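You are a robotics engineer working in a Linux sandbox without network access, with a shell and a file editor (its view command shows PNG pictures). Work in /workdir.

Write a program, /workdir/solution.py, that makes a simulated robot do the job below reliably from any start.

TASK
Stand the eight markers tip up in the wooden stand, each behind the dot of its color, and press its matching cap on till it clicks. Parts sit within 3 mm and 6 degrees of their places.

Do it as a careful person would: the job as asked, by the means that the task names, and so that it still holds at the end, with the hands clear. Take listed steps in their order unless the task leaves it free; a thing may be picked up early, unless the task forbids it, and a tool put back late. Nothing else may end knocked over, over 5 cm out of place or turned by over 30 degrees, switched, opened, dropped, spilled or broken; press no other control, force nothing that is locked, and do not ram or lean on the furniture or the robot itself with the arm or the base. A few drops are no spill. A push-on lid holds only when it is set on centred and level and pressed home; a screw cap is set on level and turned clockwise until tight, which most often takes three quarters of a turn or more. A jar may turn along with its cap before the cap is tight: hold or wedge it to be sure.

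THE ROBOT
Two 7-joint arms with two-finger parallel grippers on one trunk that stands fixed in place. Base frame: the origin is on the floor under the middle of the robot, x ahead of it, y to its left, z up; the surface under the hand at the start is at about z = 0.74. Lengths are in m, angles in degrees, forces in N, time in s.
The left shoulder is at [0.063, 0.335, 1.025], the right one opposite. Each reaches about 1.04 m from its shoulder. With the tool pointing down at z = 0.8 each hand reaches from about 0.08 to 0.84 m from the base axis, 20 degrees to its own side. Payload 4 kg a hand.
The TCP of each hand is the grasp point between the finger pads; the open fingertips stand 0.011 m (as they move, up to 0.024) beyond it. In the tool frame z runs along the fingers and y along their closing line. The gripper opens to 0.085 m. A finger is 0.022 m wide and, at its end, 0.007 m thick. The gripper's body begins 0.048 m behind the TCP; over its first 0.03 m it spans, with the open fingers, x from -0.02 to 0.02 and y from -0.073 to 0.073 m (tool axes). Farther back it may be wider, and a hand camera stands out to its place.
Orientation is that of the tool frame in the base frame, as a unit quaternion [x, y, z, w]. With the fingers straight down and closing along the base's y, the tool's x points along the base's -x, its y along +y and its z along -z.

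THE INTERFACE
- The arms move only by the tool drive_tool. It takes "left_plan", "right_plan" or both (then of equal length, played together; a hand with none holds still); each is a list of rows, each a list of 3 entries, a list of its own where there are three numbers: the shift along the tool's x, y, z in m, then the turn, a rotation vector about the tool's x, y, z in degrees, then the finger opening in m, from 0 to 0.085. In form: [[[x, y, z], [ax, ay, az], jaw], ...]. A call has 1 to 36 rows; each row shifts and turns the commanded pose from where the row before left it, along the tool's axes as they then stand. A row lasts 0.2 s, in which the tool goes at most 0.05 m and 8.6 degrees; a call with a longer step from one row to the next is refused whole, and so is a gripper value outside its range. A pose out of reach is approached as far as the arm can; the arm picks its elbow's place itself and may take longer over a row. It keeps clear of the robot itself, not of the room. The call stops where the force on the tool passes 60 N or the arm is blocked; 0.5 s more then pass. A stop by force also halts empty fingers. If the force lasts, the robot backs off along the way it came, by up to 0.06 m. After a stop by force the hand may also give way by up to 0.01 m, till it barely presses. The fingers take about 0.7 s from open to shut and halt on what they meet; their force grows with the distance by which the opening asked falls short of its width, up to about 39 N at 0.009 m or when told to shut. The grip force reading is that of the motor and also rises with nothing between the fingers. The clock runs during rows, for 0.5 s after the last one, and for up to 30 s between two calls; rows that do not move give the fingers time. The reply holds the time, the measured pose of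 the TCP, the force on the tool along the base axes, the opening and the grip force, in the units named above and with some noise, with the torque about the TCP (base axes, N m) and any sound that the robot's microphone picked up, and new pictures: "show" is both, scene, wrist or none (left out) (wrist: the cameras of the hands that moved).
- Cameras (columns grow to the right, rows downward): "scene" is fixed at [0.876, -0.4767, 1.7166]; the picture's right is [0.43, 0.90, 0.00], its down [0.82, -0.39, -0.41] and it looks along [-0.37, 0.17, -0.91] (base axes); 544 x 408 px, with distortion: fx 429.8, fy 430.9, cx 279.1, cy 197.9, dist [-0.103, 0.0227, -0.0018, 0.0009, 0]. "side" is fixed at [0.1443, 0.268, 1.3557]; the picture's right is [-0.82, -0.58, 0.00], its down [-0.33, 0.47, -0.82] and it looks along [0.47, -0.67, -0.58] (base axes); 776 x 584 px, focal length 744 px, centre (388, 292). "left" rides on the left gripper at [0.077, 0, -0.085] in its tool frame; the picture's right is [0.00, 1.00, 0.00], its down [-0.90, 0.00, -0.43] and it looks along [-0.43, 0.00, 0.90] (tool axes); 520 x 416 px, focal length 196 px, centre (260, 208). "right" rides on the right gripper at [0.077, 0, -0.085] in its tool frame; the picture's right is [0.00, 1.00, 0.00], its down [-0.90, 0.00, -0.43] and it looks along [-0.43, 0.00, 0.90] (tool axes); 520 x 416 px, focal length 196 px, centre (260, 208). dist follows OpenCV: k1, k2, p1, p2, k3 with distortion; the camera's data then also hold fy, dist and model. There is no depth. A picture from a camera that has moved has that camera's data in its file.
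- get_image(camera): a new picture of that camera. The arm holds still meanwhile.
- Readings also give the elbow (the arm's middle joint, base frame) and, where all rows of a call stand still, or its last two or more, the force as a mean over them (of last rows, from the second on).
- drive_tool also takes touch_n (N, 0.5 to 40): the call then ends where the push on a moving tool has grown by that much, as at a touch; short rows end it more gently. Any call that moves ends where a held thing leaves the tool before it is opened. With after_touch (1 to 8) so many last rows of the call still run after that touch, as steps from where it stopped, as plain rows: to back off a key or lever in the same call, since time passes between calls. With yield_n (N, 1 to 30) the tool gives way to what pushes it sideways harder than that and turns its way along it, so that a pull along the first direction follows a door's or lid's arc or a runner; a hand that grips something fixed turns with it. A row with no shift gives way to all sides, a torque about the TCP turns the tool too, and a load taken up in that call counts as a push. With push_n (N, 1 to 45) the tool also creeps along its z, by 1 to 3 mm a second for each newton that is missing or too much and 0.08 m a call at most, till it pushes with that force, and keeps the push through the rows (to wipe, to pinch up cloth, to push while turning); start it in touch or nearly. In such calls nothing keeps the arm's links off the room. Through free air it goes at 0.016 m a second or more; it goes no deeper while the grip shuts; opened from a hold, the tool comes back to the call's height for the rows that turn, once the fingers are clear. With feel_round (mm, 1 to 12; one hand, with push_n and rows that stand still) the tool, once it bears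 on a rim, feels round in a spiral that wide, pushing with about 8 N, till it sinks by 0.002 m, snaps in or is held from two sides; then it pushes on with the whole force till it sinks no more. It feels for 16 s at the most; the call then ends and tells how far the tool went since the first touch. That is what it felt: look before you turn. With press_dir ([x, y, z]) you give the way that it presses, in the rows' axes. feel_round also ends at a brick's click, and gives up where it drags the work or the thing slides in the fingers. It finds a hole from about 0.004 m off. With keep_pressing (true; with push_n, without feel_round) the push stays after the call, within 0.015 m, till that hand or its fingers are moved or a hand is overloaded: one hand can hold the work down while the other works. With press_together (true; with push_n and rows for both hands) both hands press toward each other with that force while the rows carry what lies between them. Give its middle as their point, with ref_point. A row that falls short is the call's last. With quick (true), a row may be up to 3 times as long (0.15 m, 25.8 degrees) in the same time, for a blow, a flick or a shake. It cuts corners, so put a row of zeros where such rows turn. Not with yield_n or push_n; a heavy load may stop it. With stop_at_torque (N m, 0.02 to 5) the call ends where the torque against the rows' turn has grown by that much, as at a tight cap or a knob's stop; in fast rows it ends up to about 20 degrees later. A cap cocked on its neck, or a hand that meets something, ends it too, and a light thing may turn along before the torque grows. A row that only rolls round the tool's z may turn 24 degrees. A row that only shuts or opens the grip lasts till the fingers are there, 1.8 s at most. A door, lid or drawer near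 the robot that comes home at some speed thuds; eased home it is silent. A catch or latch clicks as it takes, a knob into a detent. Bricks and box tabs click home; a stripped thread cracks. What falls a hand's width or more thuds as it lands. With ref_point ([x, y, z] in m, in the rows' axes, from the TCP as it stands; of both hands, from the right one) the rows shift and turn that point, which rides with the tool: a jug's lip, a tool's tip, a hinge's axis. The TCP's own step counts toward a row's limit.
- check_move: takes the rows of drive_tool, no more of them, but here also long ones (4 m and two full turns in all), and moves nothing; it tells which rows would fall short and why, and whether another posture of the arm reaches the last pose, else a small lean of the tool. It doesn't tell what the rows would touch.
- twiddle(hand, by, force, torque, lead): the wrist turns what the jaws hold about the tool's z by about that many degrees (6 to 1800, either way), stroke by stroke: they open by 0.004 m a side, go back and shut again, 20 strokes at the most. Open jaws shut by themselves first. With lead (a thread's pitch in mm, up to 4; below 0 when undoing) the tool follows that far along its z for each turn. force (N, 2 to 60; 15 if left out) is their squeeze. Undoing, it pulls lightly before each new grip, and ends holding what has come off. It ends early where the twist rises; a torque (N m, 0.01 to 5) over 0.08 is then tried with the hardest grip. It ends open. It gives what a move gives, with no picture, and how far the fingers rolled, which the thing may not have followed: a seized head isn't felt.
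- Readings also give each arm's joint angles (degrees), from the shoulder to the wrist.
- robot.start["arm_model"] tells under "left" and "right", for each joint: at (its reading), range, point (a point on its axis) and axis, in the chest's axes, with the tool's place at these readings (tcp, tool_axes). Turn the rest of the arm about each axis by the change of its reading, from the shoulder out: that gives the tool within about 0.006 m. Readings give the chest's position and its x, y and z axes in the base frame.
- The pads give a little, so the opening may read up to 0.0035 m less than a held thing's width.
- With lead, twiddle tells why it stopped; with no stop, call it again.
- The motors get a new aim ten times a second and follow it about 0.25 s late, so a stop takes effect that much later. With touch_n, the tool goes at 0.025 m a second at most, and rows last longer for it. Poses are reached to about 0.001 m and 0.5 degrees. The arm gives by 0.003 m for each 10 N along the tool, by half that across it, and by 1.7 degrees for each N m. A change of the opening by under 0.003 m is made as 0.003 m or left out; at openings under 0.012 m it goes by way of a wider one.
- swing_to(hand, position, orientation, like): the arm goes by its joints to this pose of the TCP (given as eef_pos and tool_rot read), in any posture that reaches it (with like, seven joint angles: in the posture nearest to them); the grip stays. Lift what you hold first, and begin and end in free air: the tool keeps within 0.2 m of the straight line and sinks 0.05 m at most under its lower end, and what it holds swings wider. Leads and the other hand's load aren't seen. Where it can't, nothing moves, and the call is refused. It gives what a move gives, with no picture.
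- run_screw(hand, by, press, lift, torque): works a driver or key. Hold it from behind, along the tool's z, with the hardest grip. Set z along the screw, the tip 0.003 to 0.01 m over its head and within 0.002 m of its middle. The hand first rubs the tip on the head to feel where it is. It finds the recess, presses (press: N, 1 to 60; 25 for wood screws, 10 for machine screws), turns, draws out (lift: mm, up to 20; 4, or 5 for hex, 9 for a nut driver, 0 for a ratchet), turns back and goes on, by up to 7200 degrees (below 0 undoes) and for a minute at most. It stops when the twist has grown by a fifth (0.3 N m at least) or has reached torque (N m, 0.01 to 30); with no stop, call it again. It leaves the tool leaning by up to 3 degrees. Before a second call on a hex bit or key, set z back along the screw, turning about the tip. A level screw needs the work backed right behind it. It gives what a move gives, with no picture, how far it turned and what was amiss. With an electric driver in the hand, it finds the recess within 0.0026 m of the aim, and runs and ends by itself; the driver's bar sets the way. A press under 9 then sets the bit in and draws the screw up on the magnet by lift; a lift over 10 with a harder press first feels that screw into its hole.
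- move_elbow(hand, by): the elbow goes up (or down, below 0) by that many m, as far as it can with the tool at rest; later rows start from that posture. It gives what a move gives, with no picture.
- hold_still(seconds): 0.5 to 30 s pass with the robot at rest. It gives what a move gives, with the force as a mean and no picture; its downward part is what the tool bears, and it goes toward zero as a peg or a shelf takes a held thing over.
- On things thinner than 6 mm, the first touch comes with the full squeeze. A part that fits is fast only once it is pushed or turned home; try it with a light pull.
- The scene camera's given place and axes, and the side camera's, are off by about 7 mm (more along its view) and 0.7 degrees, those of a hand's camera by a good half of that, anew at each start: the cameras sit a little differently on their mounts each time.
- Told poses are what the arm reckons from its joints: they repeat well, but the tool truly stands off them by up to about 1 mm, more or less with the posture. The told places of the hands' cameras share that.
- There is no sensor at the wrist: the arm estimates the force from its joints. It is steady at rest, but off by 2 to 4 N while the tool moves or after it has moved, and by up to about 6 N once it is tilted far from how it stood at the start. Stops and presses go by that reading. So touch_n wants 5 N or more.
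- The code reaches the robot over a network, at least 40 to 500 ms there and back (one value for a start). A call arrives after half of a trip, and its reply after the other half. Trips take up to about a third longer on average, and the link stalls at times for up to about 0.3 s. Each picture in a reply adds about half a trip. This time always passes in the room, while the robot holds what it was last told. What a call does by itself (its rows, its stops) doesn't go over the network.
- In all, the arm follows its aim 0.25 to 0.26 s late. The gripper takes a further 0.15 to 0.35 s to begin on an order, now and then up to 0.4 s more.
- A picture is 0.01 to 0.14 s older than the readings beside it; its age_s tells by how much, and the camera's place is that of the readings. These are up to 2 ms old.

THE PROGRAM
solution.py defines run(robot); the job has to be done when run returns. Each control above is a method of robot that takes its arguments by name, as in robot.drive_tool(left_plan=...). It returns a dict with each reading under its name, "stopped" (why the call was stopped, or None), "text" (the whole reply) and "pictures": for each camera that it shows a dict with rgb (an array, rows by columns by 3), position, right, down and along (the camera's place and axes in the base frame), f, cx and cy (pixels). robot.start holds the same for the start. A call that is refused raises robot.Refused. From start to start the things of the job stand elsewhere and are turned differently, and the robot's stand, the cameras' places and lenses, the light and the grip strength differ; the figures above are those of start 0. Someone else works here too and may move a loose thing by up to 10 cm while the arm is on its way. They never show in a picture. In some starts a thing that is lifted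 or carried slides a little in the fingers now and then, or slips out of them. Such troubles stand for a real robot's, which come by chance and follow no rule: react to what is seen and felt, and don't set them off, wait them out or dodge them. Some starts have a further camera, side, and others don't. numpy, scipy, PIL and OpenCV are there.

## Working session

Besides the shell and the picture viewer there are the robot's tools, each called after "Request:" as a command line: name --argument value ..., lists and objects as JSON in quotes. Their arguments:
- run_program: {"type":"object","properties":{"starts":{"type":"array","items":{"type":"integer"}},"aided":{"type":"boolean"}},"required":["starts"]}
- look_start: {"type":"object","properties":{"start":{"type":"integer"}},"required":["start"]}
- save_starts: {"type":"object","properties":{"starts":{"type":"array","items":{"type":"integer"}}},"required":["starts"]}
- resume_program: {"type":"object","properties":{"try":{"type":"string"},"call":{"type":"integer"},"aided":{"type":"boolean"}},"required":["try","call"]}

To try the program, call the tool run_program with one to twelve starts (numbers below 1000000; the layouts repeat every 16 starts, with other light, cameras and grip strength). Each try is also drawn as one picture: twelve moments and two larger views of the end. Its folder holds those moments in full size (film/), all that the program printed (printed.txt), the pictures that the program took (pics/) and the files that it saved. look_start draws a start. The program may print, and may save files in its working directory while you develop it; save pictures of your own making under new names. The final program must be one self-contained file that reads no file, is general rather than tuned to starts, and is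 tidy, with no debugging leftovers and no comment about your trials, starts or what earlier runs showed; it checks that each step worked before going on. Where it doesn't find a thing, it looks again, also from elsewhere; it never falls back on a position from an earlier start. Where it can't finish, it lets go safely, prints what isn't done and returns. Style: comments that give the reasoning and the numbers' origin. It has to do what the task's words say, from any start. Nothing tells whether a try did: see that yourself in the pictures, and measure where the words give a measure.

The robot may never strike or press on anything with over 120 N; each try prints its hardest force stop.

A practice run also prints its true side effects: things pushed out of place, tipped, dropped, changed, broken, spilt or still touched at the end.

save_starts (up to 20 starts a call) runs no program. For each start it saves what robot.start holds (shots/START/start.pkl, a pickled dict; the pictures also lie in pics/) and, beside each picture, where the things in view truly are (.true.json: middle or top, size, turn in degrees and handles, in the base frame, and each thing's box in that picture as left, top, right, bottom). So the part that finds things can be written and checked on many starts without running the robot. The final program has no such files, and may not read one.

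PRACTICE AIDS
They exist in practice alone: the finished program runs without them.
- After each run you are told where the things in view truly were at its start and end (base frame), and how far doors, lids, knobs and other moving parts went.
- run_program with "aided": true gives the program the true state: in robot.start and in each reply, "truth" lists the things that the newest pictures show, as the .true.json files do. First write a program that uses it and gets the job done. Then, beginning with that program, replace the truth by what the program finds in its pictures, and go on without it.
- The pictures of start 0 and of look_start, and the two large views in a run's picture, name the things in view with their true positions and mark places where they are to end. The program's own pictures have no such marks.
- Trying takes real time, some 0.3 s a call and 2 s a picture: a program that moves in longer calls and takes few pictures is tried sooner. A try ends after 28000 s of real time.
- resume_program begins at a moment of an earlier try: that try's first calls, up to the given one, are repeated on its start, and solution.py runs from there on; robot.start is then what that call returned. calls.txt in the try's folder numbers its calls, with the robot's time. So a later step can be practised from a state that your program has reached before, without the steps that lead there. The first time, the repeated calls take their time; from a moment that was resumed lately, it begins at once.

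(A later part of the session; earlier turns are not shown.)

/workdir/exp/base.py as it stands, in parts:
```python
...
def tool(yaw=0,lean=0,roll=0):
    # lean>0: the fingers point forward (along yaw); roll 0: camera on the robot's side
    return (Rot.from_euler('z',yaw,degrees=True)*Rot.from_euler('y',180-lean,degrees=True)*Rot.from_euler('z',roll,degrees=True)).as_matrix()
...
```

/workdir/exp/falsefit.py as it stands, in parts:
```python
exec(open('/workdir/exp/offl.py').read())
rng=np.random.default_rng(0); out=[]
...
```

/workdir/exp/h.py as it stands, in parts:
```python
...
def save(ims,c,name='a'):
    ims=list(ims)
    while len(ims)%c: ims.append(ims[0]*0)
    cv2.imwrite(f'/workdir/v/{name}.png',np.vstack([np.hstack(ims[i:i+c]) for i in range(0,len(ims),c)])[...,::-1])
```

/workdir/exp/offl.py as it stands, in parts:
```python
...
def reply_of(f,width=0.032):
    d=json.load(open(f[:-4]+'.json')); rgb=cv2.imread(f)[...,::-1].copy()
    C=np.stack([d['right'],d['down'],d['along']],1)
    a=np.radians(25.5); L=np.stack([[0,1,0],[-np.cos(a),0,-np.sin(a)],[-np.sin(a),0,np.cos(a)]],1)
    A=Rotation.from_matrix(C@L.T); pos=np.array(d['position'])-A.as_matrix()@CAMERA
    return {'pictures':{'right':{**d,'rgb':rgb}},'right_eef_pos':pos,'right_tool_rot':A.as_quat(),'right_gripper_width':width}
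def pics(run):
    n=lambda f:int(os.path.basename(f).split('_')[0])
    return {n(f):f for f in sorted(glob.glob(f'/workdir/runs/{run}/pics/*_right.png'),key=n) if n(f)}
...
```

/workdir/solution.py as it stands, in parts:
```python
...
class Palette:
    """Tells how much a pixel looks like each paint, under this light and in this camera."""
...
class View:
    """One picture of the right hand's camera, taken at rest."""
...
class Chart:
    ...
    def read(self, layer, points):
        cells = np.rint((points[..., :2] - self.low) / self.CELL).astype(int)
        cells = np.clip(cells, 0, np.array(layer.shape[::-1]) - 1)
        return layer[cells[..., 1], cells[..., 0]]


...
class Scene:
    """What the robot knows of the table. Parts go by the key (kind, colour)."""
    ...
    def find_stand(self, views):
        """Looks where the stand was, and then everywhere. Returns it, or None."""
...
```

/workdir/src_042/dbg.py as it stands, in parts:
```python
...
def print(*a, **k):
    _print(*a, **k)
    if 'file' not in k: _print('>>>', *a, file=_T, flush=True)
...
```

Request:
run_program --starts '[424,425,426,427,428,429,430,431,432,433,434,435]' --aided false

```text
start 424: the program ran to its end; ended at 1314 s after 741 calls; force stops 0; side effects: none; picture: runs/043_start424/film.png
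truly, at the start (base frame, m): marker stand middle [0.531, -0.352, 0.756], turned 85.0 degrees; red marker middle [0.593, -0.108, 0.76], turned -90.0 degrees; orange marker middle [0.593, -0.611, 0.76], turned -90.0 degrees; yellow marker middle [0.593, -0.014, 0.76], turned -90.0 degrees; green marker middle [0.593, -0.155, 0.76], turned -90.0 degrees; blue marker middle [0.593, -0.658, 0.76], turned -90.0 degrees; purple marker middle [0.593, -0.061, 0.76], turned -90.0 degrees; brown marker middle [0.593, -0.705, 0.76], turned -90.0 degrees; black marker middle [0.593, -0.564, 0.76], turned -90.0 degrees; red marker cap middle [0.608, -0.484, 0.759], turned -66.0 degrees; orange marker cap middle [0.614, -0.361, 0.749], turned -80.0 degrees; yellow marker cap middle [0.702, -0.345, 0.749], turned 94.0 degrees; green marker cap middle [0.683, -0.54, 0.759], turned -68.0 degrees; blue marker cap middle [0.741, -0.194, 0.759], turned -63.0 degrees; purple marker cap middle [0.688, -0.47, 0.749], turned -77.0 degrees; brown marker cap middle [0.638, -0.281, 0.759], turned -60.0 degrees
truly, at the end (base frame, m): marker stand middle [0.531, -0.352, 0.756], turned 86.0 degrees; red marker middle [0.513, -0.478, 0.807], turned -36.0 degrees; orange marker middle [0.516, -0.442, 0.807], turned -38.0 degrees; yellow marker middle [0.519, -0.406, 0.807], turned -63.0 degrees; green marker middle [0.522, -0.37, 0.807], turned -60.0 degrees; blue marker middle [0.524, -0.334, 0.807], turned -62.0 degrees; purple marker middle [0.527, -0.298, 0.807], turned -50.0 degrees; brown marker middle [0.53, -0.262, 0.807], turned -19.0 degrees; black marker middle [0.532, -0.227, 0.807], turned -82.0 degrees; red marker cap middle [0.513, -0.478, 0.86], turned -80.0 degrees;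 orange marker cap middle [0.516, -0.442, 0.86], turned -47.0 degrees; yellow marker cap middle [0.519, -0.406, 0.86], turned -73.0 degrees; green marker cap middle [0.522, -0.37, 0.86], turned -74.0 degrees; blue marker cap middle [0.524, -0.334, 0.86], turned -123.0 degrees; purple marker cap middle [0.527, -0.298, 0.86], turned -103.0 degrees; brown marker cap middle [0.53, -0.262, 0.86], turned -61.0 degrees
black marker: it is not as it was
orange marker: the orange marker slipped out
orange marker: the orange marker slipped out
All eight markers stand, with their caps on.

start 425: the program ran to its end; ended at 1099 s after 587 calls; force stops 0; side effects: none; picture: runs/043_start425/film.png
truly, at the start (base frame, m): marker stand middle [0.56, -0.408, 0.756], turned -88.0 degrees; red marker middle [0.643, -0.158, 0.76], turned -90.0 degrees; orange marker middle [0.643, -0.661, 0.76], turned -90.0 degrees; yellow marker middle [0.643, -0.064, 0.76], turned -90.0 degrees; green marker middle [0.643, -0.205, 0.76], turned -90.0 degrees; blue marker middle [0.643, -0.708, 0.76], turned -90.0 degrees; purple marker middle [0.643, -0.111, 0.76], turned -90.0 degrees; brown marker middle [0.643, -0.755, 0.76], turned -90.0 degrees; black marker middle [0.643, -0.614, 0.76], turned -90.0 degrees; red marker cap middle [0.728, -0.484, 0.759], turned -110.0 degrees; orange marker cap middle [0.67, -0.303, 0.759], turned -90.0 degrees; yellow marker cap middle [0.634, -0.362, 0.759], turned -89.0 degrees; green marker cap middle [0.668, -0.495, 0.759], turned -73.0 degrees; blue marker cap middle [0.749, -0.209, 0.759], turned -117.0 degrees; purple marker cap middle [0.634, -0.417, 0.759], turned -97.0 degrees; brown marker cap middle [0.709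, -0.367, 0.759], turned -94.0 degrees
truly, at the end (base frame, m): marker stand middle [0.561, -0.408, 0.756], turned -88.0 degrees; red marker middle [0.565, -0.282, 0.807], turned -49.0 degrees; orange marker middle [0.566, -0.318, 0.807], turned -19.0 degrees; yellow marker middle [0.567, -0.354, 0.807], turned -33.0 degrees; green marker middle [0.568, -0.39, 0.807], turned -32.0 degrees; blue marker middle [0.57, -0.426, 0.807], turned -33.0 degrees; purple marker middle [0.571, -0.462, 0.807], turned -71.0 degrees; brown marker middle [0.571, -0.498, 0.807], turned -41.0 degrees; black marker middle [0.572, -0.533, 0.807], turned -36.0 degrees; red marker cap middle [0.565, -0.282, 0.86], turned -133.0 degrees; orange marker cap middle [0.566, -0.318, 0.86], turned -105.0 degrees; yellow marker cap middle [0.567, -0.354, 0.86], turned -59.0 degrees; green marker cap middle [0.568, -0.39, 0.86], turned -87.0 degrees; blue marker cap middle [0.57, -0.426, 0.86], turned -132.0 degrees; purple marker cap middle [0.571, -0.462, 0.86], turned -80.0 degrees; brown marker cap middle [0.571, -0.498, 0.86], turned -108.0 degrees
All eight markers stand, with their caps on.

start 426: the program ran to its end; ended at 1091 s after 617 calls; force stops 0; side effects: none; picture: runs/043_start426/film.png
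truly, at the start (base frame, m): marker stand middle [0.519, -0.375, 0.756], turned -75.0 degrees; red marker middle [0.593, -0.108, 0.76], turned -90.0 degrees; orange marker middle [0.593, -0.611, 0.76], turned -90.0 degrees; yellow marker middle [0.593, -0.014, 0.76], turned -90.0 degrees; green marker middle [0.593, -0.155, 0.76], turned -90.0 degrees; blue marker middle [0.593, -0.658, 0.76], turned -90.0 degrees; purple marker middle [0.593, -0.061, 0.76], turned -90.0 degrees; brown marker middle [0.593, -0.705, 0.76], turned -90.0 degrees; black marker middle [0.593, -0.564, 0.76], turned -90.0 degrees; red marker cap middle [0.622, -0.329, 0.759], turned -91.0 degrees; orange marker cap middle [0.727, -0.217, 0.759], turned -89.0 degrees; yellow marker cap middle [0.721, -0.393, 0.749], turned 172.0 degrees; green marker cap middle [0.64, -0.423, 0.759], turned -119.0 degrees; blue marker cap middle [0.7, -0.169, 0.749], turned 143.0 degrees; purple marker cap middle [0.714, -0.447, 0.759], turned -110.0 degrees; brown marker cap middle [0.697, -0.282, 0.759], turned -105.0 degrees
truly, at the end (base frame, m): marker stand middle [0.52, -0.375, 0.756], turned -75.0 degrees; red marker middle [0.496, -0.251, 0.807], turned -3.0 degrees; orange marker middle [0.505, -0.286, 0.807], turned -49.0 degrees; yellow marker middle [0.514, -0.321, 0.807], turned -71.0 degrees; green marker middle [0.524, -0.356, 0.807], turned -71.0 degrees; blue marker middle [0.532, -0.39, 0.807], turned -31.0 degrees; purple marker middle [0.541, -0.425, 0.807], turned -47.0 degrees; brown marker middle [0.55, -0.46, 0.807], turned -36.0 degrees; black marker middle [0.559, -0.495, 0.807], turned -63.0 degrees; red marker cap middle [0.496, -0.251, 0.86], turned -91.0 degrees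; orange marker cap middle [0.505, -0.286, 0.86], turned -74.0 degrees; yellow marker cap middle [0.514, -0.321, 0.86], turned -76.0 degrees; green marker cap middle [0.524, -0.356, 0.86], turned -134.0 degrees; blue marker cap middle [0.532, -0.39, 0.86], turned -77.0 degrees; purple marker cap middle [0.541, -0.425, 0.86], turned -110.0 degrees; brown marker cap middle [0.55, -0.46, 0.86], turned -120.0 degrees
yellow marker: it is not as it was
green marker: it is not as it was
All eight markers stand, with their caps on.

start 427: the program ran to its end; ended at 1232 s after 698 calls; force stops 0; side effects: none; picture: runs/043_start427/film.png
truly, at the start (base frame, m): marker stand middle [0.522, -0.376, 0.756], turned -100.0 degrees; red marker middle [0.593, -0.108, 0.76], turned -90.0 degrees; orange marker middle [0.593, -0.611, 0.76], turned -90.0 degrees; yellow marker middle [0.593, -0.014, 0.76], turned -90.0 degrees; green marker middle [0.593, -0.155, 0.76], turned -90.0 degrees; blue marker middle [0.593, -0.658, 0.76], turned -90.0 degrees; purple marker middle [0.593, -0.061, 0.76], turned -90.0 degrees; brown marker middle [0.593, -0.705, 0.76], turned -90.0 degrees; black marker middle [0.593, -0.564, 0.76], turned -90.0 degrees; red marker cap middle [0.683, -0.436, 0.759], turned -81.0 degrees; orange marker cap middle [0.666, -0.207, 0.749], turned 111.0 degrees; yellow marker cap middle [0.611, -0.384, 0.749], turned -107.0 degrees; green marker cap middle [0.619, -0.463, 0.759], turned -83.0 degrees; blue marker cap middle [0.681, -0.142, 0.749], turned -26.0 degrees; purple marker cap middle [0.66, -0.528, 0.759], turned -64.0 degrees; brown marker cap middle [0.642, -0.295, 0.749], turned 34.0 degrees
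truly, at the end (base frame, m): marker stand middle [0.523, -0.375, 0.756], turned -100.0 degrees; red marker middle [0.553, -0.254, 0.807], turned -20.0 degrees; orange marker middle [0.547, -0.288, 0.807], turned -19.0 degrees; yellow marker middle [0.54, -0.324, 0.807], turned -20.0 degrees; green marker middle [0.534, -0.36, 0.807], turned -34.0 degrees; blue marker middle [0.528, -0.395, 0.807], turned -33.0 degrees; purple marker middle [0.521, -0.43, 0.807], turned -57.0 degrees; brown marker middle [0.515, -0.466, 0.807], turned -34.0 degrees; black marker middle [0.508, -0.501, 0.807], turned -35.0 degrees; red marker cap middle [0.553, -0.254, 0.86], turned -97.0 degrees; orange marker cap middle [0.547, -0.288, 0.86], turned -121.0 degrees; yellow marker cap middle [0.54, -0.324, 0.86], turned -60.0 degrees; green marker cap middle [0.534, -0.36, 0.86], turned -98.0 degrees; blue marker cap middle [0.528, -0.395, 0.86], turned -46.0 degrees; purple marker cap middle [0.521, -0.43, 0.86], turned -65.0 degrees; brown marker cap middle [0.515, -0.466, 0.86], turned -74.0 degrees
yellow cap: it is not as it was
All eight markers stand, with their caps on.

start 428: the program ran to its end; ended at 992 s after 569 calls; force stops 0; side effects: none; picture: runs/043_start428/film.png
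truly, at the start (base frame, m): marker stand middle [0.543, -0.358, 0.756], turned -72.0 degrees; red marker middle [0.593, -0.108, 0.76], turned -90.0 degrees; orange marker middle [0.593, -0.611, 0.76], turned -90.0 degrees; yellow marker middle [0.593, -0.014, 0.76], turned -90.0 degrees; green marker middle [0.593, -0.155, 0.76], turned -90.0 degrees; blue marker middle [0.593, -0.658, 0.76], turned -90.0 degrees; purple marker middle [0.593, -0.061, 0.76], turned -90.0 degrees; brown marker middle [0.593, -0.705, 0.76], turned -90.0 degrees; black marker middle [0.593, -0.564, 0.76], turned -90.0 degrees; red marker cap middle [0.691, -0.423, 0.759], turned -111.0 degrees; orange marker cap middle [0.713, -0.277, 0.759], turned -91.0 degrees; yellow marker cap middle [0.727, -0.356, 0.759], turned -89.0 degrees; green marker cap middle [0.713, -0.488, 0.759], turned -69.0 degrees; blue marker cap middle [0.658, -0.202, 0.759], turned -90.0 degrees; purple marker cap middle [0.656, -0.511, 0.759], turned -58.0 degrees; brown marker cap middle [0.648, -0.304, 0.759], turned -116.0 degrees
truly, at the end (base frame, m): marker stand middle [0.492, -0.357, 0.756], turned -71.0 degrees; red marker middle [0.458, -0.235, 0.807], turned -5.0 degrees; orange marker middle [0.47, -0.269, 0.807], turned -28.0 degrees; yellow marker middle [0.482, -0.303, 0.807], turned -48.0 degrees; green marker middle [0.494, -0.338, 0.807], turned -17.0 degrees; blue marker middle [0.505, -0.372, 0.807], turned -35.0 degrees; purple marker middle [0.517, -0.405, 0.807], turned -88.0 degrees; brown marker middle [0.529, -0.44, 0.807], turned -33.0 degrees; black marker middle [0.541, -0.473, 0.807], turned -59.0 degrees; red marker cap middle [0.458, -0.235, 0.86], turned -130.0 degrees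; orange marker cap middle [0.47, -0.269, 0.86], turned -77.0 degrees; yellow marker cap middle [0.482, -0.303, 0.86], turned -104.0 degrees; green marker cap middle [0.494, -0.338, 0.86], turned -84.0 degrees; blue marker cap middle [0.505, -0.372, 0.86], turned -105.0 degrees; purple marker cap middle [0.517, -0.405, 0.86], turned -59.0 degrees; brown marker cap middle [0.529, -0.44, 0.86], turned -129.0 degrees
purple marker: it is not as it was
All eight markers stand, with their caps on.

start 429: the program ran to its end; ended at 1130 s after 602 calls; force stops 0; side effects: none; picture: runs/043_start429/film.png
truly, at the start (base frame, m): marker stand middle [0.572, -0.362, 0.756], turned -101.0 degrees; red marker middle [0.593, -0.108, 0.76], turned -90.0 degrees; orange marker middle [0.593, -0.611, 0.76], turned -90.0 degrees; yellow marker middle [0.593, -0.014, 0.76], turned -90.0 degrees; green marker middle [0.593, -0.155, 0.76], turned -90.0 degrees; blue marker middle [0.593, -0.658, 0.76], turned -90.0 degrees; purple marker middle [0.593, -0.061, 0.76], turned -90.0 degrees; brown marker middle [0.593, -0.705, 0.76], turned -90.0 degrees; black marker middle [0.593, -0.564, 0.76], turned -90.0 degrees; red marker cap middle [0.676, -0.425, 0.759], turned -109.0 degrees; orange marker cap middle [0.679, -0.224, 0.759], turned -70.0 degrees; yellow marker cap middle [0.721, -0.394, 0.759], turned -100.0 degrees; green marker cap middle [0.739, -0.534, 0.759], turned -108.0 degrees; blue marker cap middle [0.746, -0.222, 0.759], turned -67.0 degrees; purple marker cap middle [0.679, -0.484, 0.749], turned -45.0 degrees; brown marker cap middle [0.673, -0.318, 0.759], turned -65.0 degrees
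truly, at the end (base frame, m): marker stand middle [0.572, -0.362, 0.756], turned -101.0 degrees; red marker middle [0.605, -0.24, 0.807], turned -18.0 degrees; orange marker middle [0.598, -0.276, 0.807], turned -45.0 degrees; yellow marker middle [0.591, -0.311, 0.807], turned -18.0 degrees; green marker middle [0.583, -0.345, 0.807], turned -36.0 degrees; blue marker middle [0.576, -0.381, 0.807], turned -43.0 degrees; purple marker middle [0.569, -0.417, 0.807], turned -74.0 degrees; brown marker middle [0.562, -0.452, 0.807], turned -40.0 degrees; black marker middle [0.555, -0.487, 0.807], turned -42.0 degrees; red marker cap middle [0.605, -0.24, 0.86], turned -109.0 degrees; orange marker cap middle [0.598, -0.276, 0.86], turned -71.0 degrees; yellow marker cap middle [0.591, -0.311, 0.86], turned -115.0 degrees; green marker cap middle [0.583, -0.345, 0.86], turned -161.0 degrees; blue marker cap middle [0.576, -0.381, 0.86], turned -73.0 degrees; purple marker cap middle [0.569, -0.417, 0.86], turned -58.0 degrees; brown marker cap middle [0.562, -0.452, 0.86], turned -126.0 degrees
brown marker: the brown marker slipped out
All eight markers stand, with their caps on.

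start 430: the program ran to its end; ended at 1438 s after 683 calls; force stops 0; side effects: none; picture: runs/043_start430/film.png
truly, at the start (base frame, m): marker stand middle [0.56, -0.377, 0.756], turned 94.0 degrees; red marker middle [0.593, -0.108, 0.76], turned -90.0 degrees; orange marker middle [0.593, -0.611, 0.76], turned -90.0 degrees; yellow marker middle [0.593, -0.014, 0.76], turned -90.0 degrees; green marker middle [0.593, -0.155, 0.76], turned -90.0 degrees; blue marker middle [0.593, -0.658, 0.76], turned -90.0 degrees; purple marker middle [0.593, -0.061, 0.76], turned -90.0 degrees; brown marker middle [0.593, -0.705, 0.76], turned -90.0 degrees; black marker middle [0.593, -0.564, 0.76], turned -90.0 degrees; red marker cap middle [0.629, -0.453, 0.759], turned -98.0 degrees; orange marker cap middle [0.663, -0.226, 0.759], turned -126.0 degrees; yellow marker cap middle [0.673, -0.346, 0.759], turned -72.0 degrees; green marker cap middle [0.69, -0.584, 0.749], turned 171.0 degrees; blue marker cap middle [0.681, -0.159, 0.749], turned -7.0 degrees; purple marker cap middle [0.7, -0.434, 0.759], turned -110.0 degrees; brown marker cap middle [0.675, -0.299, 0.759], turned -118.0 degrees
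truly, at the end (base frame, m): marker stand middle [0.561, -0.377, 0.756], turned 94.0 degrees; red marker middle [0.562, -0.503, 0.807], turned -34.0 degrees; orange marker middle [0.559, -0.468, 0.807], turned -63.0 degrees; yellow marker middle [0.557, -0.432, 0.807], turned -40.0 degrees; green marker middle [0.554, -0.395, 0.807], turned -62.0 degrees; blue marker middle [0.552, -0.36, 0.807], turned -33.0 degrees; purple marker middle [0.549, -0.324, 0.807], turned -27.0 degrees; brown marker middle [0.547, -0.288, 0.807], turned -18.0 degrees; black marker middle [0.544, -0.252, 0.807], turned -22.0 degrees; red marker cap middle [0.562, -0.503, 0.86], turned 164.0 degrees; orange marker cap middle [0.559, -0.468, 0.86], turned -127.0 degrees; yellow marker cap middle [0.557, -0.432, 0.86], turned -87.0 degrees; green marker cap middle [0.554, -0.395, 0.86], turned 30.0 degrees; blue marker cap middle [0.552, -0.36, 0.86], turned -77.0 degrees; purple marker cap middle [0.549, -0.324, 0.86], turned -137.0 degrees; brown marker cap middle [0.547, -0.288, 0.86], turned -133.0 degrees
green cap: it is gone
black marker: the black marker slipped out
All eight markers stand, with their caps on.

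start 431: the program ran to its end; ended at 1144 s after 601 calls; force stops 0; side effects: none; picture: runs/043_start431/film.png
truly, at the start (base frame, m): marker stand middle [0.511, -0.358, 0.756], turned -107.0 degrees; red marker middle [0.593, -0.108, 0.76], turned -90.0 degrees; orange marker middle [0.593, -0.611, 0.76], turned -90.0 degrees; yellow marker middle [0.593, -0.014, 0.76], turned -90.0 degrees; green marker middle [0.593, -0.155, 0.76], turned -90.0 degrees; blue marker middle [0.593, -0.658, 0.76], turned -90.0 degrees; purple marker middle [0.593, -0.061, 0.76], turned -90.0 degrees; brown marker middle [0.593, -0.705, 0.76], turned -90.0 degrees; black marker middle [0.593, -0.564, 0.76], turned -90.0 degrees; red marker cap middle [0.627, -0.32, 0.759], turned -69.0 degrees; orange marker cap middle [0.678, -0.231, 0.759], turned -107.0 degrees; yellow marker cap middle [0.688, -0.424, 0.759], turned -103.0 degrees; green marker cap middle [0.614, -0.479, 0.759], turned -110.0 degrees; blue marker cap middle [0.714, -0.158, 0.759], turned -77.0 degrees; purple marker cap middle [0.635, -0.431, 0.759], turned -112.0 degrees; brown marker cap middle [0.701, -0.342, 0.759], turned -114.0 degrees
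truly, at the end (base frame, m): marker stand middle [0.511, -0.358, 0.756], turned -107.0 degrees; red marker middle [0.555, -0.24, 0.807], turned -20.0 degrees; orange marker middle [0.545, -0.274, 0.807], turned -46.0 degrees; yellow marker middle [0.534, -0.308, 0.807], turned -26.0 degrees; green marker middle [0.524, -0.343, 0.807], turned -47.0 degrees; blue marker middle [0.514, -0.377, 0.807], turned -32.0 degrees; purple marker middle [0.503, -0.412, 0.807], turned -31.0 degrees; brown marker middle [0.492, -0.447, 0.807], turned -33.0 degrees; black marker middle [0.482, -0.481, 0.807], turned -63.0 degrees; red marker cap middle [0.555, -0.24, 0.86], turned -70.0 degrees; orange marker cap middle [0.545, -0.274, 0.86], turned -123.0 degrees; yellow marker cap middle [0.534, -0.308, 0.86], turned -105.0 degrees; green marker cap middle [0.524, -0.343, 0.86], turned -109.0 degrees; blue marker cap middle [0.514, -0.377, 0.86], turned -92.0 degrees; purple marker cap middle [0.503, -0.412, 0.86], turned 60.0 degrees; brown marker cap middle [0.492, -0.447, 0.86], turned -130.0 degrees
purple cap: the purple cap slipped out
All eight markers stand, with their caps on.

start 432: the program ran to its end; ended at 1217 s after 716 calls; force stops 0; side effects: none; picture: runs/043_start432/film.png
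truly, at the start (base frame, m): marker stand middle [0.585, -0.375, 0.756], turned -88.0 degrees; red marker middle [0.593, -0.108, 0.76], turned -90.0 degrees; orange marker middle [0.593, -0.611, 0.76], turned -90.0 degrees; yellow marker middle [0.593, -0.014, 0.76], turned -90.0 degrees; green marker middle [0.593, -0.155, 0.76], turned -90.0 degrees; blue marker middle [0.593, -0.658, 0.76], turned -90.0 degrees; purple marker middle [0.593, -0.061, 0.76], turned -90.0 degrees; brown marker middle [0.593, -0.705, 0.76], turned -90.0 degrees; black marker middle [0.593, -0.564, 0.76], turned -90.0 degrees; red marker cap middle [0.719, -0.404, 0.749], turned 23.0 degrees; orange marker cap middle [0.722, -0.226, 0.759], turned -78.0 degrees; yellow marker cap middle [0.711, -0.346, 0.759], turned -92.0 degrees; green marker cap middle [0.724, -0.511, 0.759], turned -72.0 degrees; blue marker cap middle [0.705, -0.308, 0.759], turned -109.0 degrees; purple marker cap middle [0.667, -0.492, 0.749], turned 142.0 degrees; brown marker cap middle [0.683, -0.243, 0.759], turned -108.0 degrees
truly, at the end (base frame, m): marker stand middle [0.585, -0.375, 0.756], turned -88.0 degrees; red marker middle [0.589, -0.249, 0.807], turned -22.0 degrees; orange marker middle [0.59, -0.285, 0.807], turned -18.0 degrees; yellow marker middle [0.591, -0.321, 0.807], turned -49.0 degrees; green marker middle [0.592, -0.357, 0.807], turned -41.0 degrees; blue marker middle [0.594, -0.393, 0.807], turned -36.0 degrees; purple marker middle [0.595, -0.429, 0.807], turned -33.0 degrees; brown marker middle [0.596, -0.465, 0.807], turned -68.0 degrees; black marker middle [0.598, -0.501, 0.807], turned -69.0 degrees; red marker cap middle [0.589, -0.249, 0.86], turned 46.0 degrees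; orange marker cap middle [0.59, -0.285, 0.86], turned -94.0 degrees; yellow marker cap middle [0.591, -0.321, 0.86], turned -93.0 degrees; green marker cap middle [0.592, -0.357, 0.86], turned -73.0 degrees; blue marker cap middle [0.594, -0.393, 0.86], turned -105.0 degrees; purple marker cap middle [0.595, -0.429, 0.86], turned -105.0 degrees; brown marker cap middle [0.596, -0.465, 0.86], turned -133.0 degrees
red cap: the red cap slipped out
All eight markers stand, with their caps on.

start 433: the program ran to its end; ended at 1103 s after 597 calls; force stops 0; side effects: none; picture: runs/043_start433/film.png
truly, at the start (base frame, m): marker stand middle [0.594, -0.367, 0.756], turned -92.0 degrees; red marker middle [0.593, -0.108, 0.76], turned -90.0 degrees; orange marker middle [0.593, -0.611, 0.76], turned -90.0 degrees; yellow marker middle [0.593, -0.014, 0.76], turned -90.0 degrees; green marker middle [0.593, -0.155, 0.76], turned -90.0 degrees; blue marker middle [0.593, -0.658, 0.76], turned -90.0 degrees; purple marker middle [0.593, -0.061, 0.76], turned -90.0 degrees; brown marker middle [0.593, -0.705, 0.76], turned -90.0 degrees; black marker middle [0.593, -0.564, 0.76], turned -90.0 degrees; red marker cap middle [0.674, -0.441, 0.759], turned -98.0 degrees; orange marker cap middle [0.717, -0.269, 0.749], turned -144.0 degrees; yellow marker cap middle [0.72, -0.364, 0.759], turned -81.0 degrees; green marker cap middle [0.713, -0.465, 0.759], turned -81.0 degrees; blue marker cap middle [0.726, -0.172, 0.759], turned -72.0 degrees; purple marker cap middle [0.66, -0.512, 0.759], turned -83.0 degrees; brown marker cap middle [0.726, -0.318, 0.759], turned -113.0 degrees
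truly, at the end (base frame, m): marker stand middle [0.594, -0.366, 0.756], turned -92.0 degrees; red marker middle [0.605, -0.241, 0.807], turned -17.0 degrees; orange marker middle [0.605, -0.276, 0.807], turned -166.0 degrees; yellow marker middle [0.604, -0.312, 0.807], turned 0.0 degrees; green marker middle [0.603, -0.349, 0.807], turned -33.0 degrees; blue marker middle [0.601, -0.384, 0.807], turned -41.0 degrees; purple marker middle [0.601, -0.42, 0.807], turned -40.0 degrees; brown marker middle [0.6, -0.456, 0.807], turned -34.0 degrees; black marker middle [0.599, -0.493, 0.807], turned -33.0 degrees; red marker cap middle [0.605, -0.241, 0.86], turned -172.0 degrees; orange marker cap middle [0.605, -0.276, 0.86], turned -91.0 degrees; yellow marker cap middle [0.604, -0.312, 0.86], turned -96.0 degrees; green marker cap middle [0.603, -0.349, 0.86], turned -96.0 degrees; blue marker cap middle [0.601, -0.384, 0.86], turned -73.0 degrees; purple marker cap middle [0.601, -0.42, 0.86], turned -143.0 degrees; brown marker cap middle [0.6, -0.456, 0.86], turned -113.0 degrees
orange marker: the orange marker slipped out
All eight markers stand, with their caps on.

start 434: the program ran to its end; ended at 1136 s after 616 calls; force stops 0; side effects: none; picture: runs/043_start434/film.png
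truly, at the start (base frame, m): marker stand middle [0.574, -0.372, 0.756], turned -95.0 degrees; red marker middle [0.593, -0.108, 0.76], turned -90.0 degrees; orange marker middle [0.593, -0.611, 0.76], turned -90.0 degrees; yellow marker middle [0.593, -0.014, 0.76], turned -90.0 degrees; green marker middle [0.593, -0.155, 0.76], turned -90.0 degrees; blue marker middle [0.593, -0.658, 0.76], turned -90.0 degrees; purple marker middle [0.593, -0.061, 0.76], turned -90.0 degrees; brown marker middle [0.593, -0.705, 0.76], turned -90.0 degrees; black marker middle [0.593, -0.564, 0.76], turned -90.0 degrees; red marker cap middle [0.676, -0.43, 0.759], turned -93.0 degrees; orange marker cap middle [0.659, -0.232, 0.749], turned -33.0 degrees; yellow marker cap middle [0.655, -0.338, 0.759], turned -98.0 degrees; green marker cap middle [0.671, -0.524, 0.759], turned -84.0 degrees; blue marker cap middle [0.655, -0.187, 0.759], turned -92.0 degrees; purple marker cap middle [0.652, -0.474, 0.749], turned -116.0 degrees; brown marker cap middle [0.651, -0.283, 0.759], turned -91.0 degrees
truly, at the end (base frame, m): marker stand middle [0.574, -0.372, 0.756], turned -95.0 degrees; red marker middle [0.594, -0.248, 0.807], turned -17.0 degrees; orange marker middle [0.59, -0.283, 0.807], turned -19.0 degrees; yellow marker middle [0.587, -0.319, 0.807], turned -61.0 degrees; green marker middle [0.584, -0.355, 0.807], turned -32.0 degrees; blue marker middle [0.58, -0.39, 0.807], turned -59.0 degrees; purple marker middle [0.578, -0.426, 0.807], turned -34.0 degrees; brown marker middle [0.574, -0.462, 0.807], turned -62.0 degrees; black marker middle [0.571, -0.499, 0.807], turned -33.0 degrees; red marker cap middle [0.594, -0.248, 0.86], turned -107.0 degrees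; orange marker cap middle [0.59, -0.283, 0.86], turned -73.0 degrees; yellow marker cap middle [0.587, -0.319, 0.86], turned -82.0 degrees; green marker cap middle [0.584, -0.355, 0.86], turned -100.0 degrees; blue marker cap middle [0.58, -0.39, 0.86], turned -107.0 degrees; purple marker cap middle [0.578, -0.426, 0.86], turned -73.0 degrees; brown marker cap middle [0.574, -0.462, 0.86], turned 180.0 degrees
All eight markers stand, with their caps on.

start 435: the program ran to its end; ended at 1190 s after 675 calls; force stops 0; side effects: none; picture: runs/043_start435/film.png
truly, at the start (base frame, m): marker stand middle [0.526, -0.399, 0.756], turned -101.0 degrees; red marker middle [0.593, -0.158, 0.76], turned -90.0 degrees; orange marker middle [0.593, -0.661, 0.76], turned -90.0 degrees; yellow marker middle [0.593, -0.064, 0.76], turned -90.0 degrees; green marker middle [0.593, -0.205, 0.76], turned -90.0 degrees; blue marker middle [0.593, -0.708, 0.76], turned -90.0 degrees; purple marker middle [0.593, -0.111, 0.76], turned -90.0 degrees; brown marker middle [0.593, -0.755, 0.76], turned -90.0 degrees; black marker middle [0.593, -0.614, 0.76], turned -90.0 degrees; red marker cap middle [0.639, -0.485, 0.759], turned -84.0 degrees; orange marker cap middle [0.626, -0.261, 0.759], turned -111.0 degrees; yellow marker cap middle [0.681, -0.395, 0.759], turned -74.0 degrees; green marker cap middle [0.73, -0.48, 0.749], turned 23.0 degrees; blue marker cap middle [0.621, -0.317, 0.749], turned -7.0 degrees; purple marker cap middle [0.637, -0.577, 0.759], turned -66.0 degrees; brown marker cap middle [0.731, -0.399, 0.749], turned 136.0 degrees
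truly, at the end (base frame, m): marker stand middle [0.526, -0.399, 0.756], turned -100.0 degrees; red marker middle [0.557, -0.276, 0.807], turned -20.0 degrees; orange marker middle [0.55, -0.312, 0.807], turned -17.0 degrees; yellow marker middle [0.543, -0.347, 0.807], turned -31.0 degrees; green marker middle [0.537, -0.383, 0.807], turned -78.0 degrees; blue marker middle [0.531, -0.418, 0.807], turned -34.0 degrees; purple marker middle [0.524, -0.453, 0.807], turned -32.0 degrees; brown marker middle [0.517, -0.489, 0.807], turned -82.0 degrees; black marker middle [0.51, -0.524, 0.807], turned -33.0 degrees; red marker cap middle [0.557, -0.276, 0.86], turned -104.0 degrees; orange marker cap middle [0.55, -0.312, 0.86], turned -111.0 degrees; yellow marker cap middle [0.543, -0.347, 0.86], turned -45.0 degrees; green marker cap middle [0.537, -0.383, 0.86], turned -77.0 degrees; blue marker cap middle [0.531, -0.418, 0.86], turned -92.0 degrees; purple marker cap middle [0.524, -0.453, 0.86], turned -80.0 degrees; brown marker cap middle [0.517, -0.489, 0.86], turned -91.0 degrees
All eight markers stand, with their caps on.
```

```bash
cd /workdir; python - <<'E'
from PIL import Image, ImageDraw
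import glob,os
n=lambda f:int(os.path.basename(f).split('_')[0])
ims=[]
for s in range(424,436):
    fs=sorted(glob.glob(f'runs/043_start{s}/pics/*right.png'),key=n)
    far=s in (426,428)
    f=fs[-1] if s in (424,430) or far else fs[-2]
    im=Image.open(f).convert('RGB').crop((0,100,300,300) if far else (110,90,410,290)).resize((390,260),Image.LANCZOS)
    ImageDraw.Draw(im).text((6,6),str(s),fill=(255,255,0)); ims.append(im)
W=Image.new('RGB',(1170,1040))
for i,im in enumerate(ims): W.paste(im,((i%3)*390,(i//3)*260))
W.save('exp/final_ends_043.png')
exec(open('/workdir/exp/offl.py').read())
P=pics('043_start428'); ns=list(P)[:18]
vs=[View(reply_of(P[k]),np.zeros(6)) for k in ns]; sc=Scene(Palette([v.rgb for v in vs[:5]]))
for k,v in zip(ns,vs):
    s=sc.find_stand([v]); print(k,'tcp z',round(v.tool[0][2],3),'stand',s and (s.pos[:2]*1e3).round())
E
cmp solution.py exp/final_043.py && cmp solution.py runs/043_start424/solution.py && echo "solution.py is the tested file"
```

```text
4 tcp z 0.999 stand [ 543. -356.]
6 tcp z 0.999 stand [ 543. -357.]
9 tcp z 0.998 stand [ 544. -357.]
11 tcp z 0.999 stand [ 545. -357.]
14 tcp z 0.998 stand None
17 tcp z 0.836 stand [ 492. -355.]
20 tcp z 0.822 stand [ 496. -392.]
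22 tcp z 0.845 stand [ 484. -359.]
25 tcp z 0.852 stand [ 493. -359.]
28 tcp z 0.845 stand [ 492. -357.]
30 tcp z 0.845 stand [ 493. -357.]
33 tcp z 0.997 stand None
35 tcp z 0.999 stand [ 494. -356.]
38 tcp z 0.999 stand [ 494. -356.]
40 tcp z 0.998 stand [ 493. -356.]
43 tcp z 0.999 stand None
46 tcp z 0.837 stand [ 492. -355.]
49 tcp z 0.822 stand [ 493. -355.]
solution.py is the tested file
```

View /workdir/exp/final_ends_043.png

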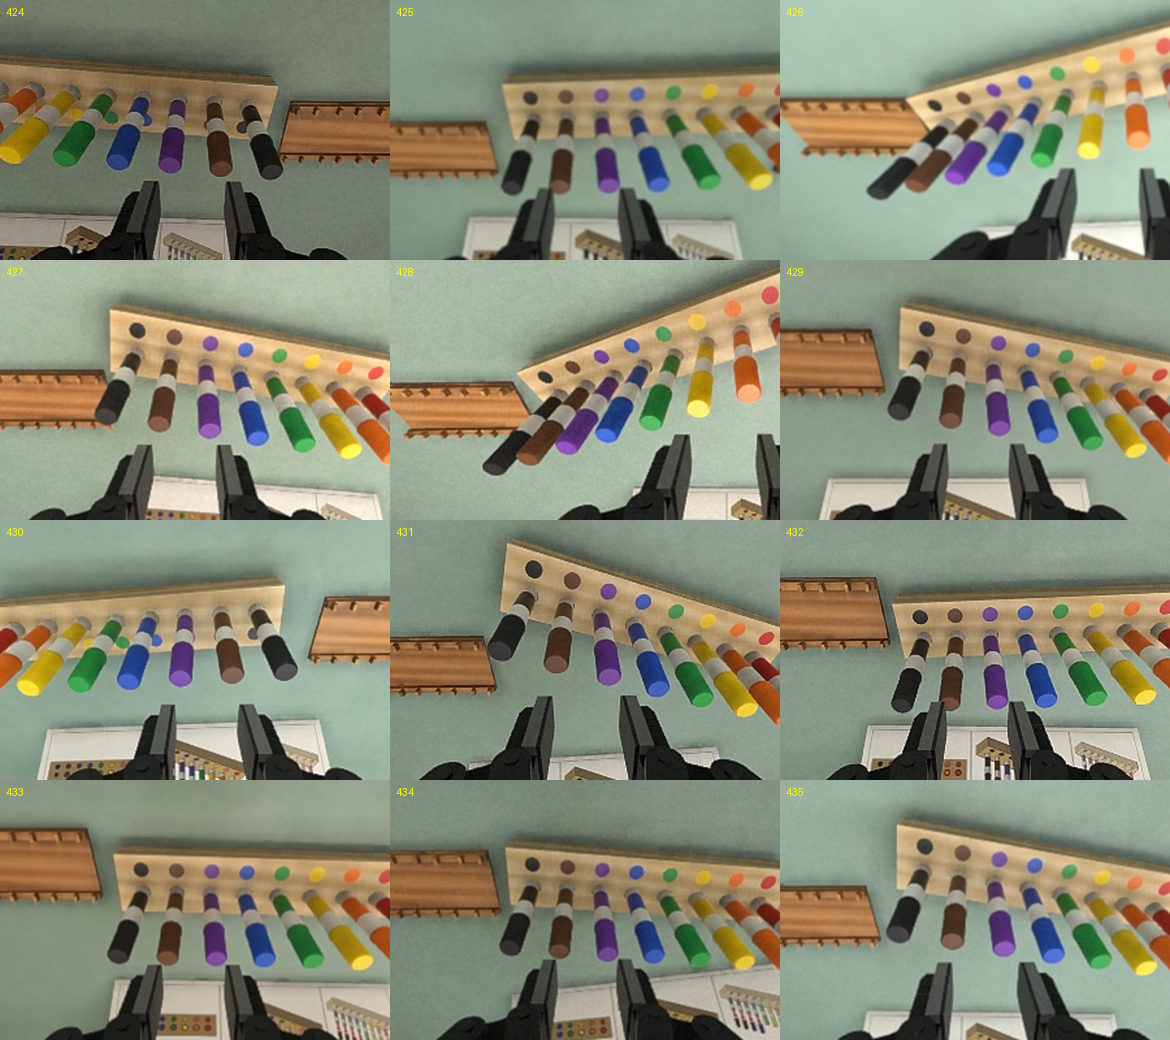

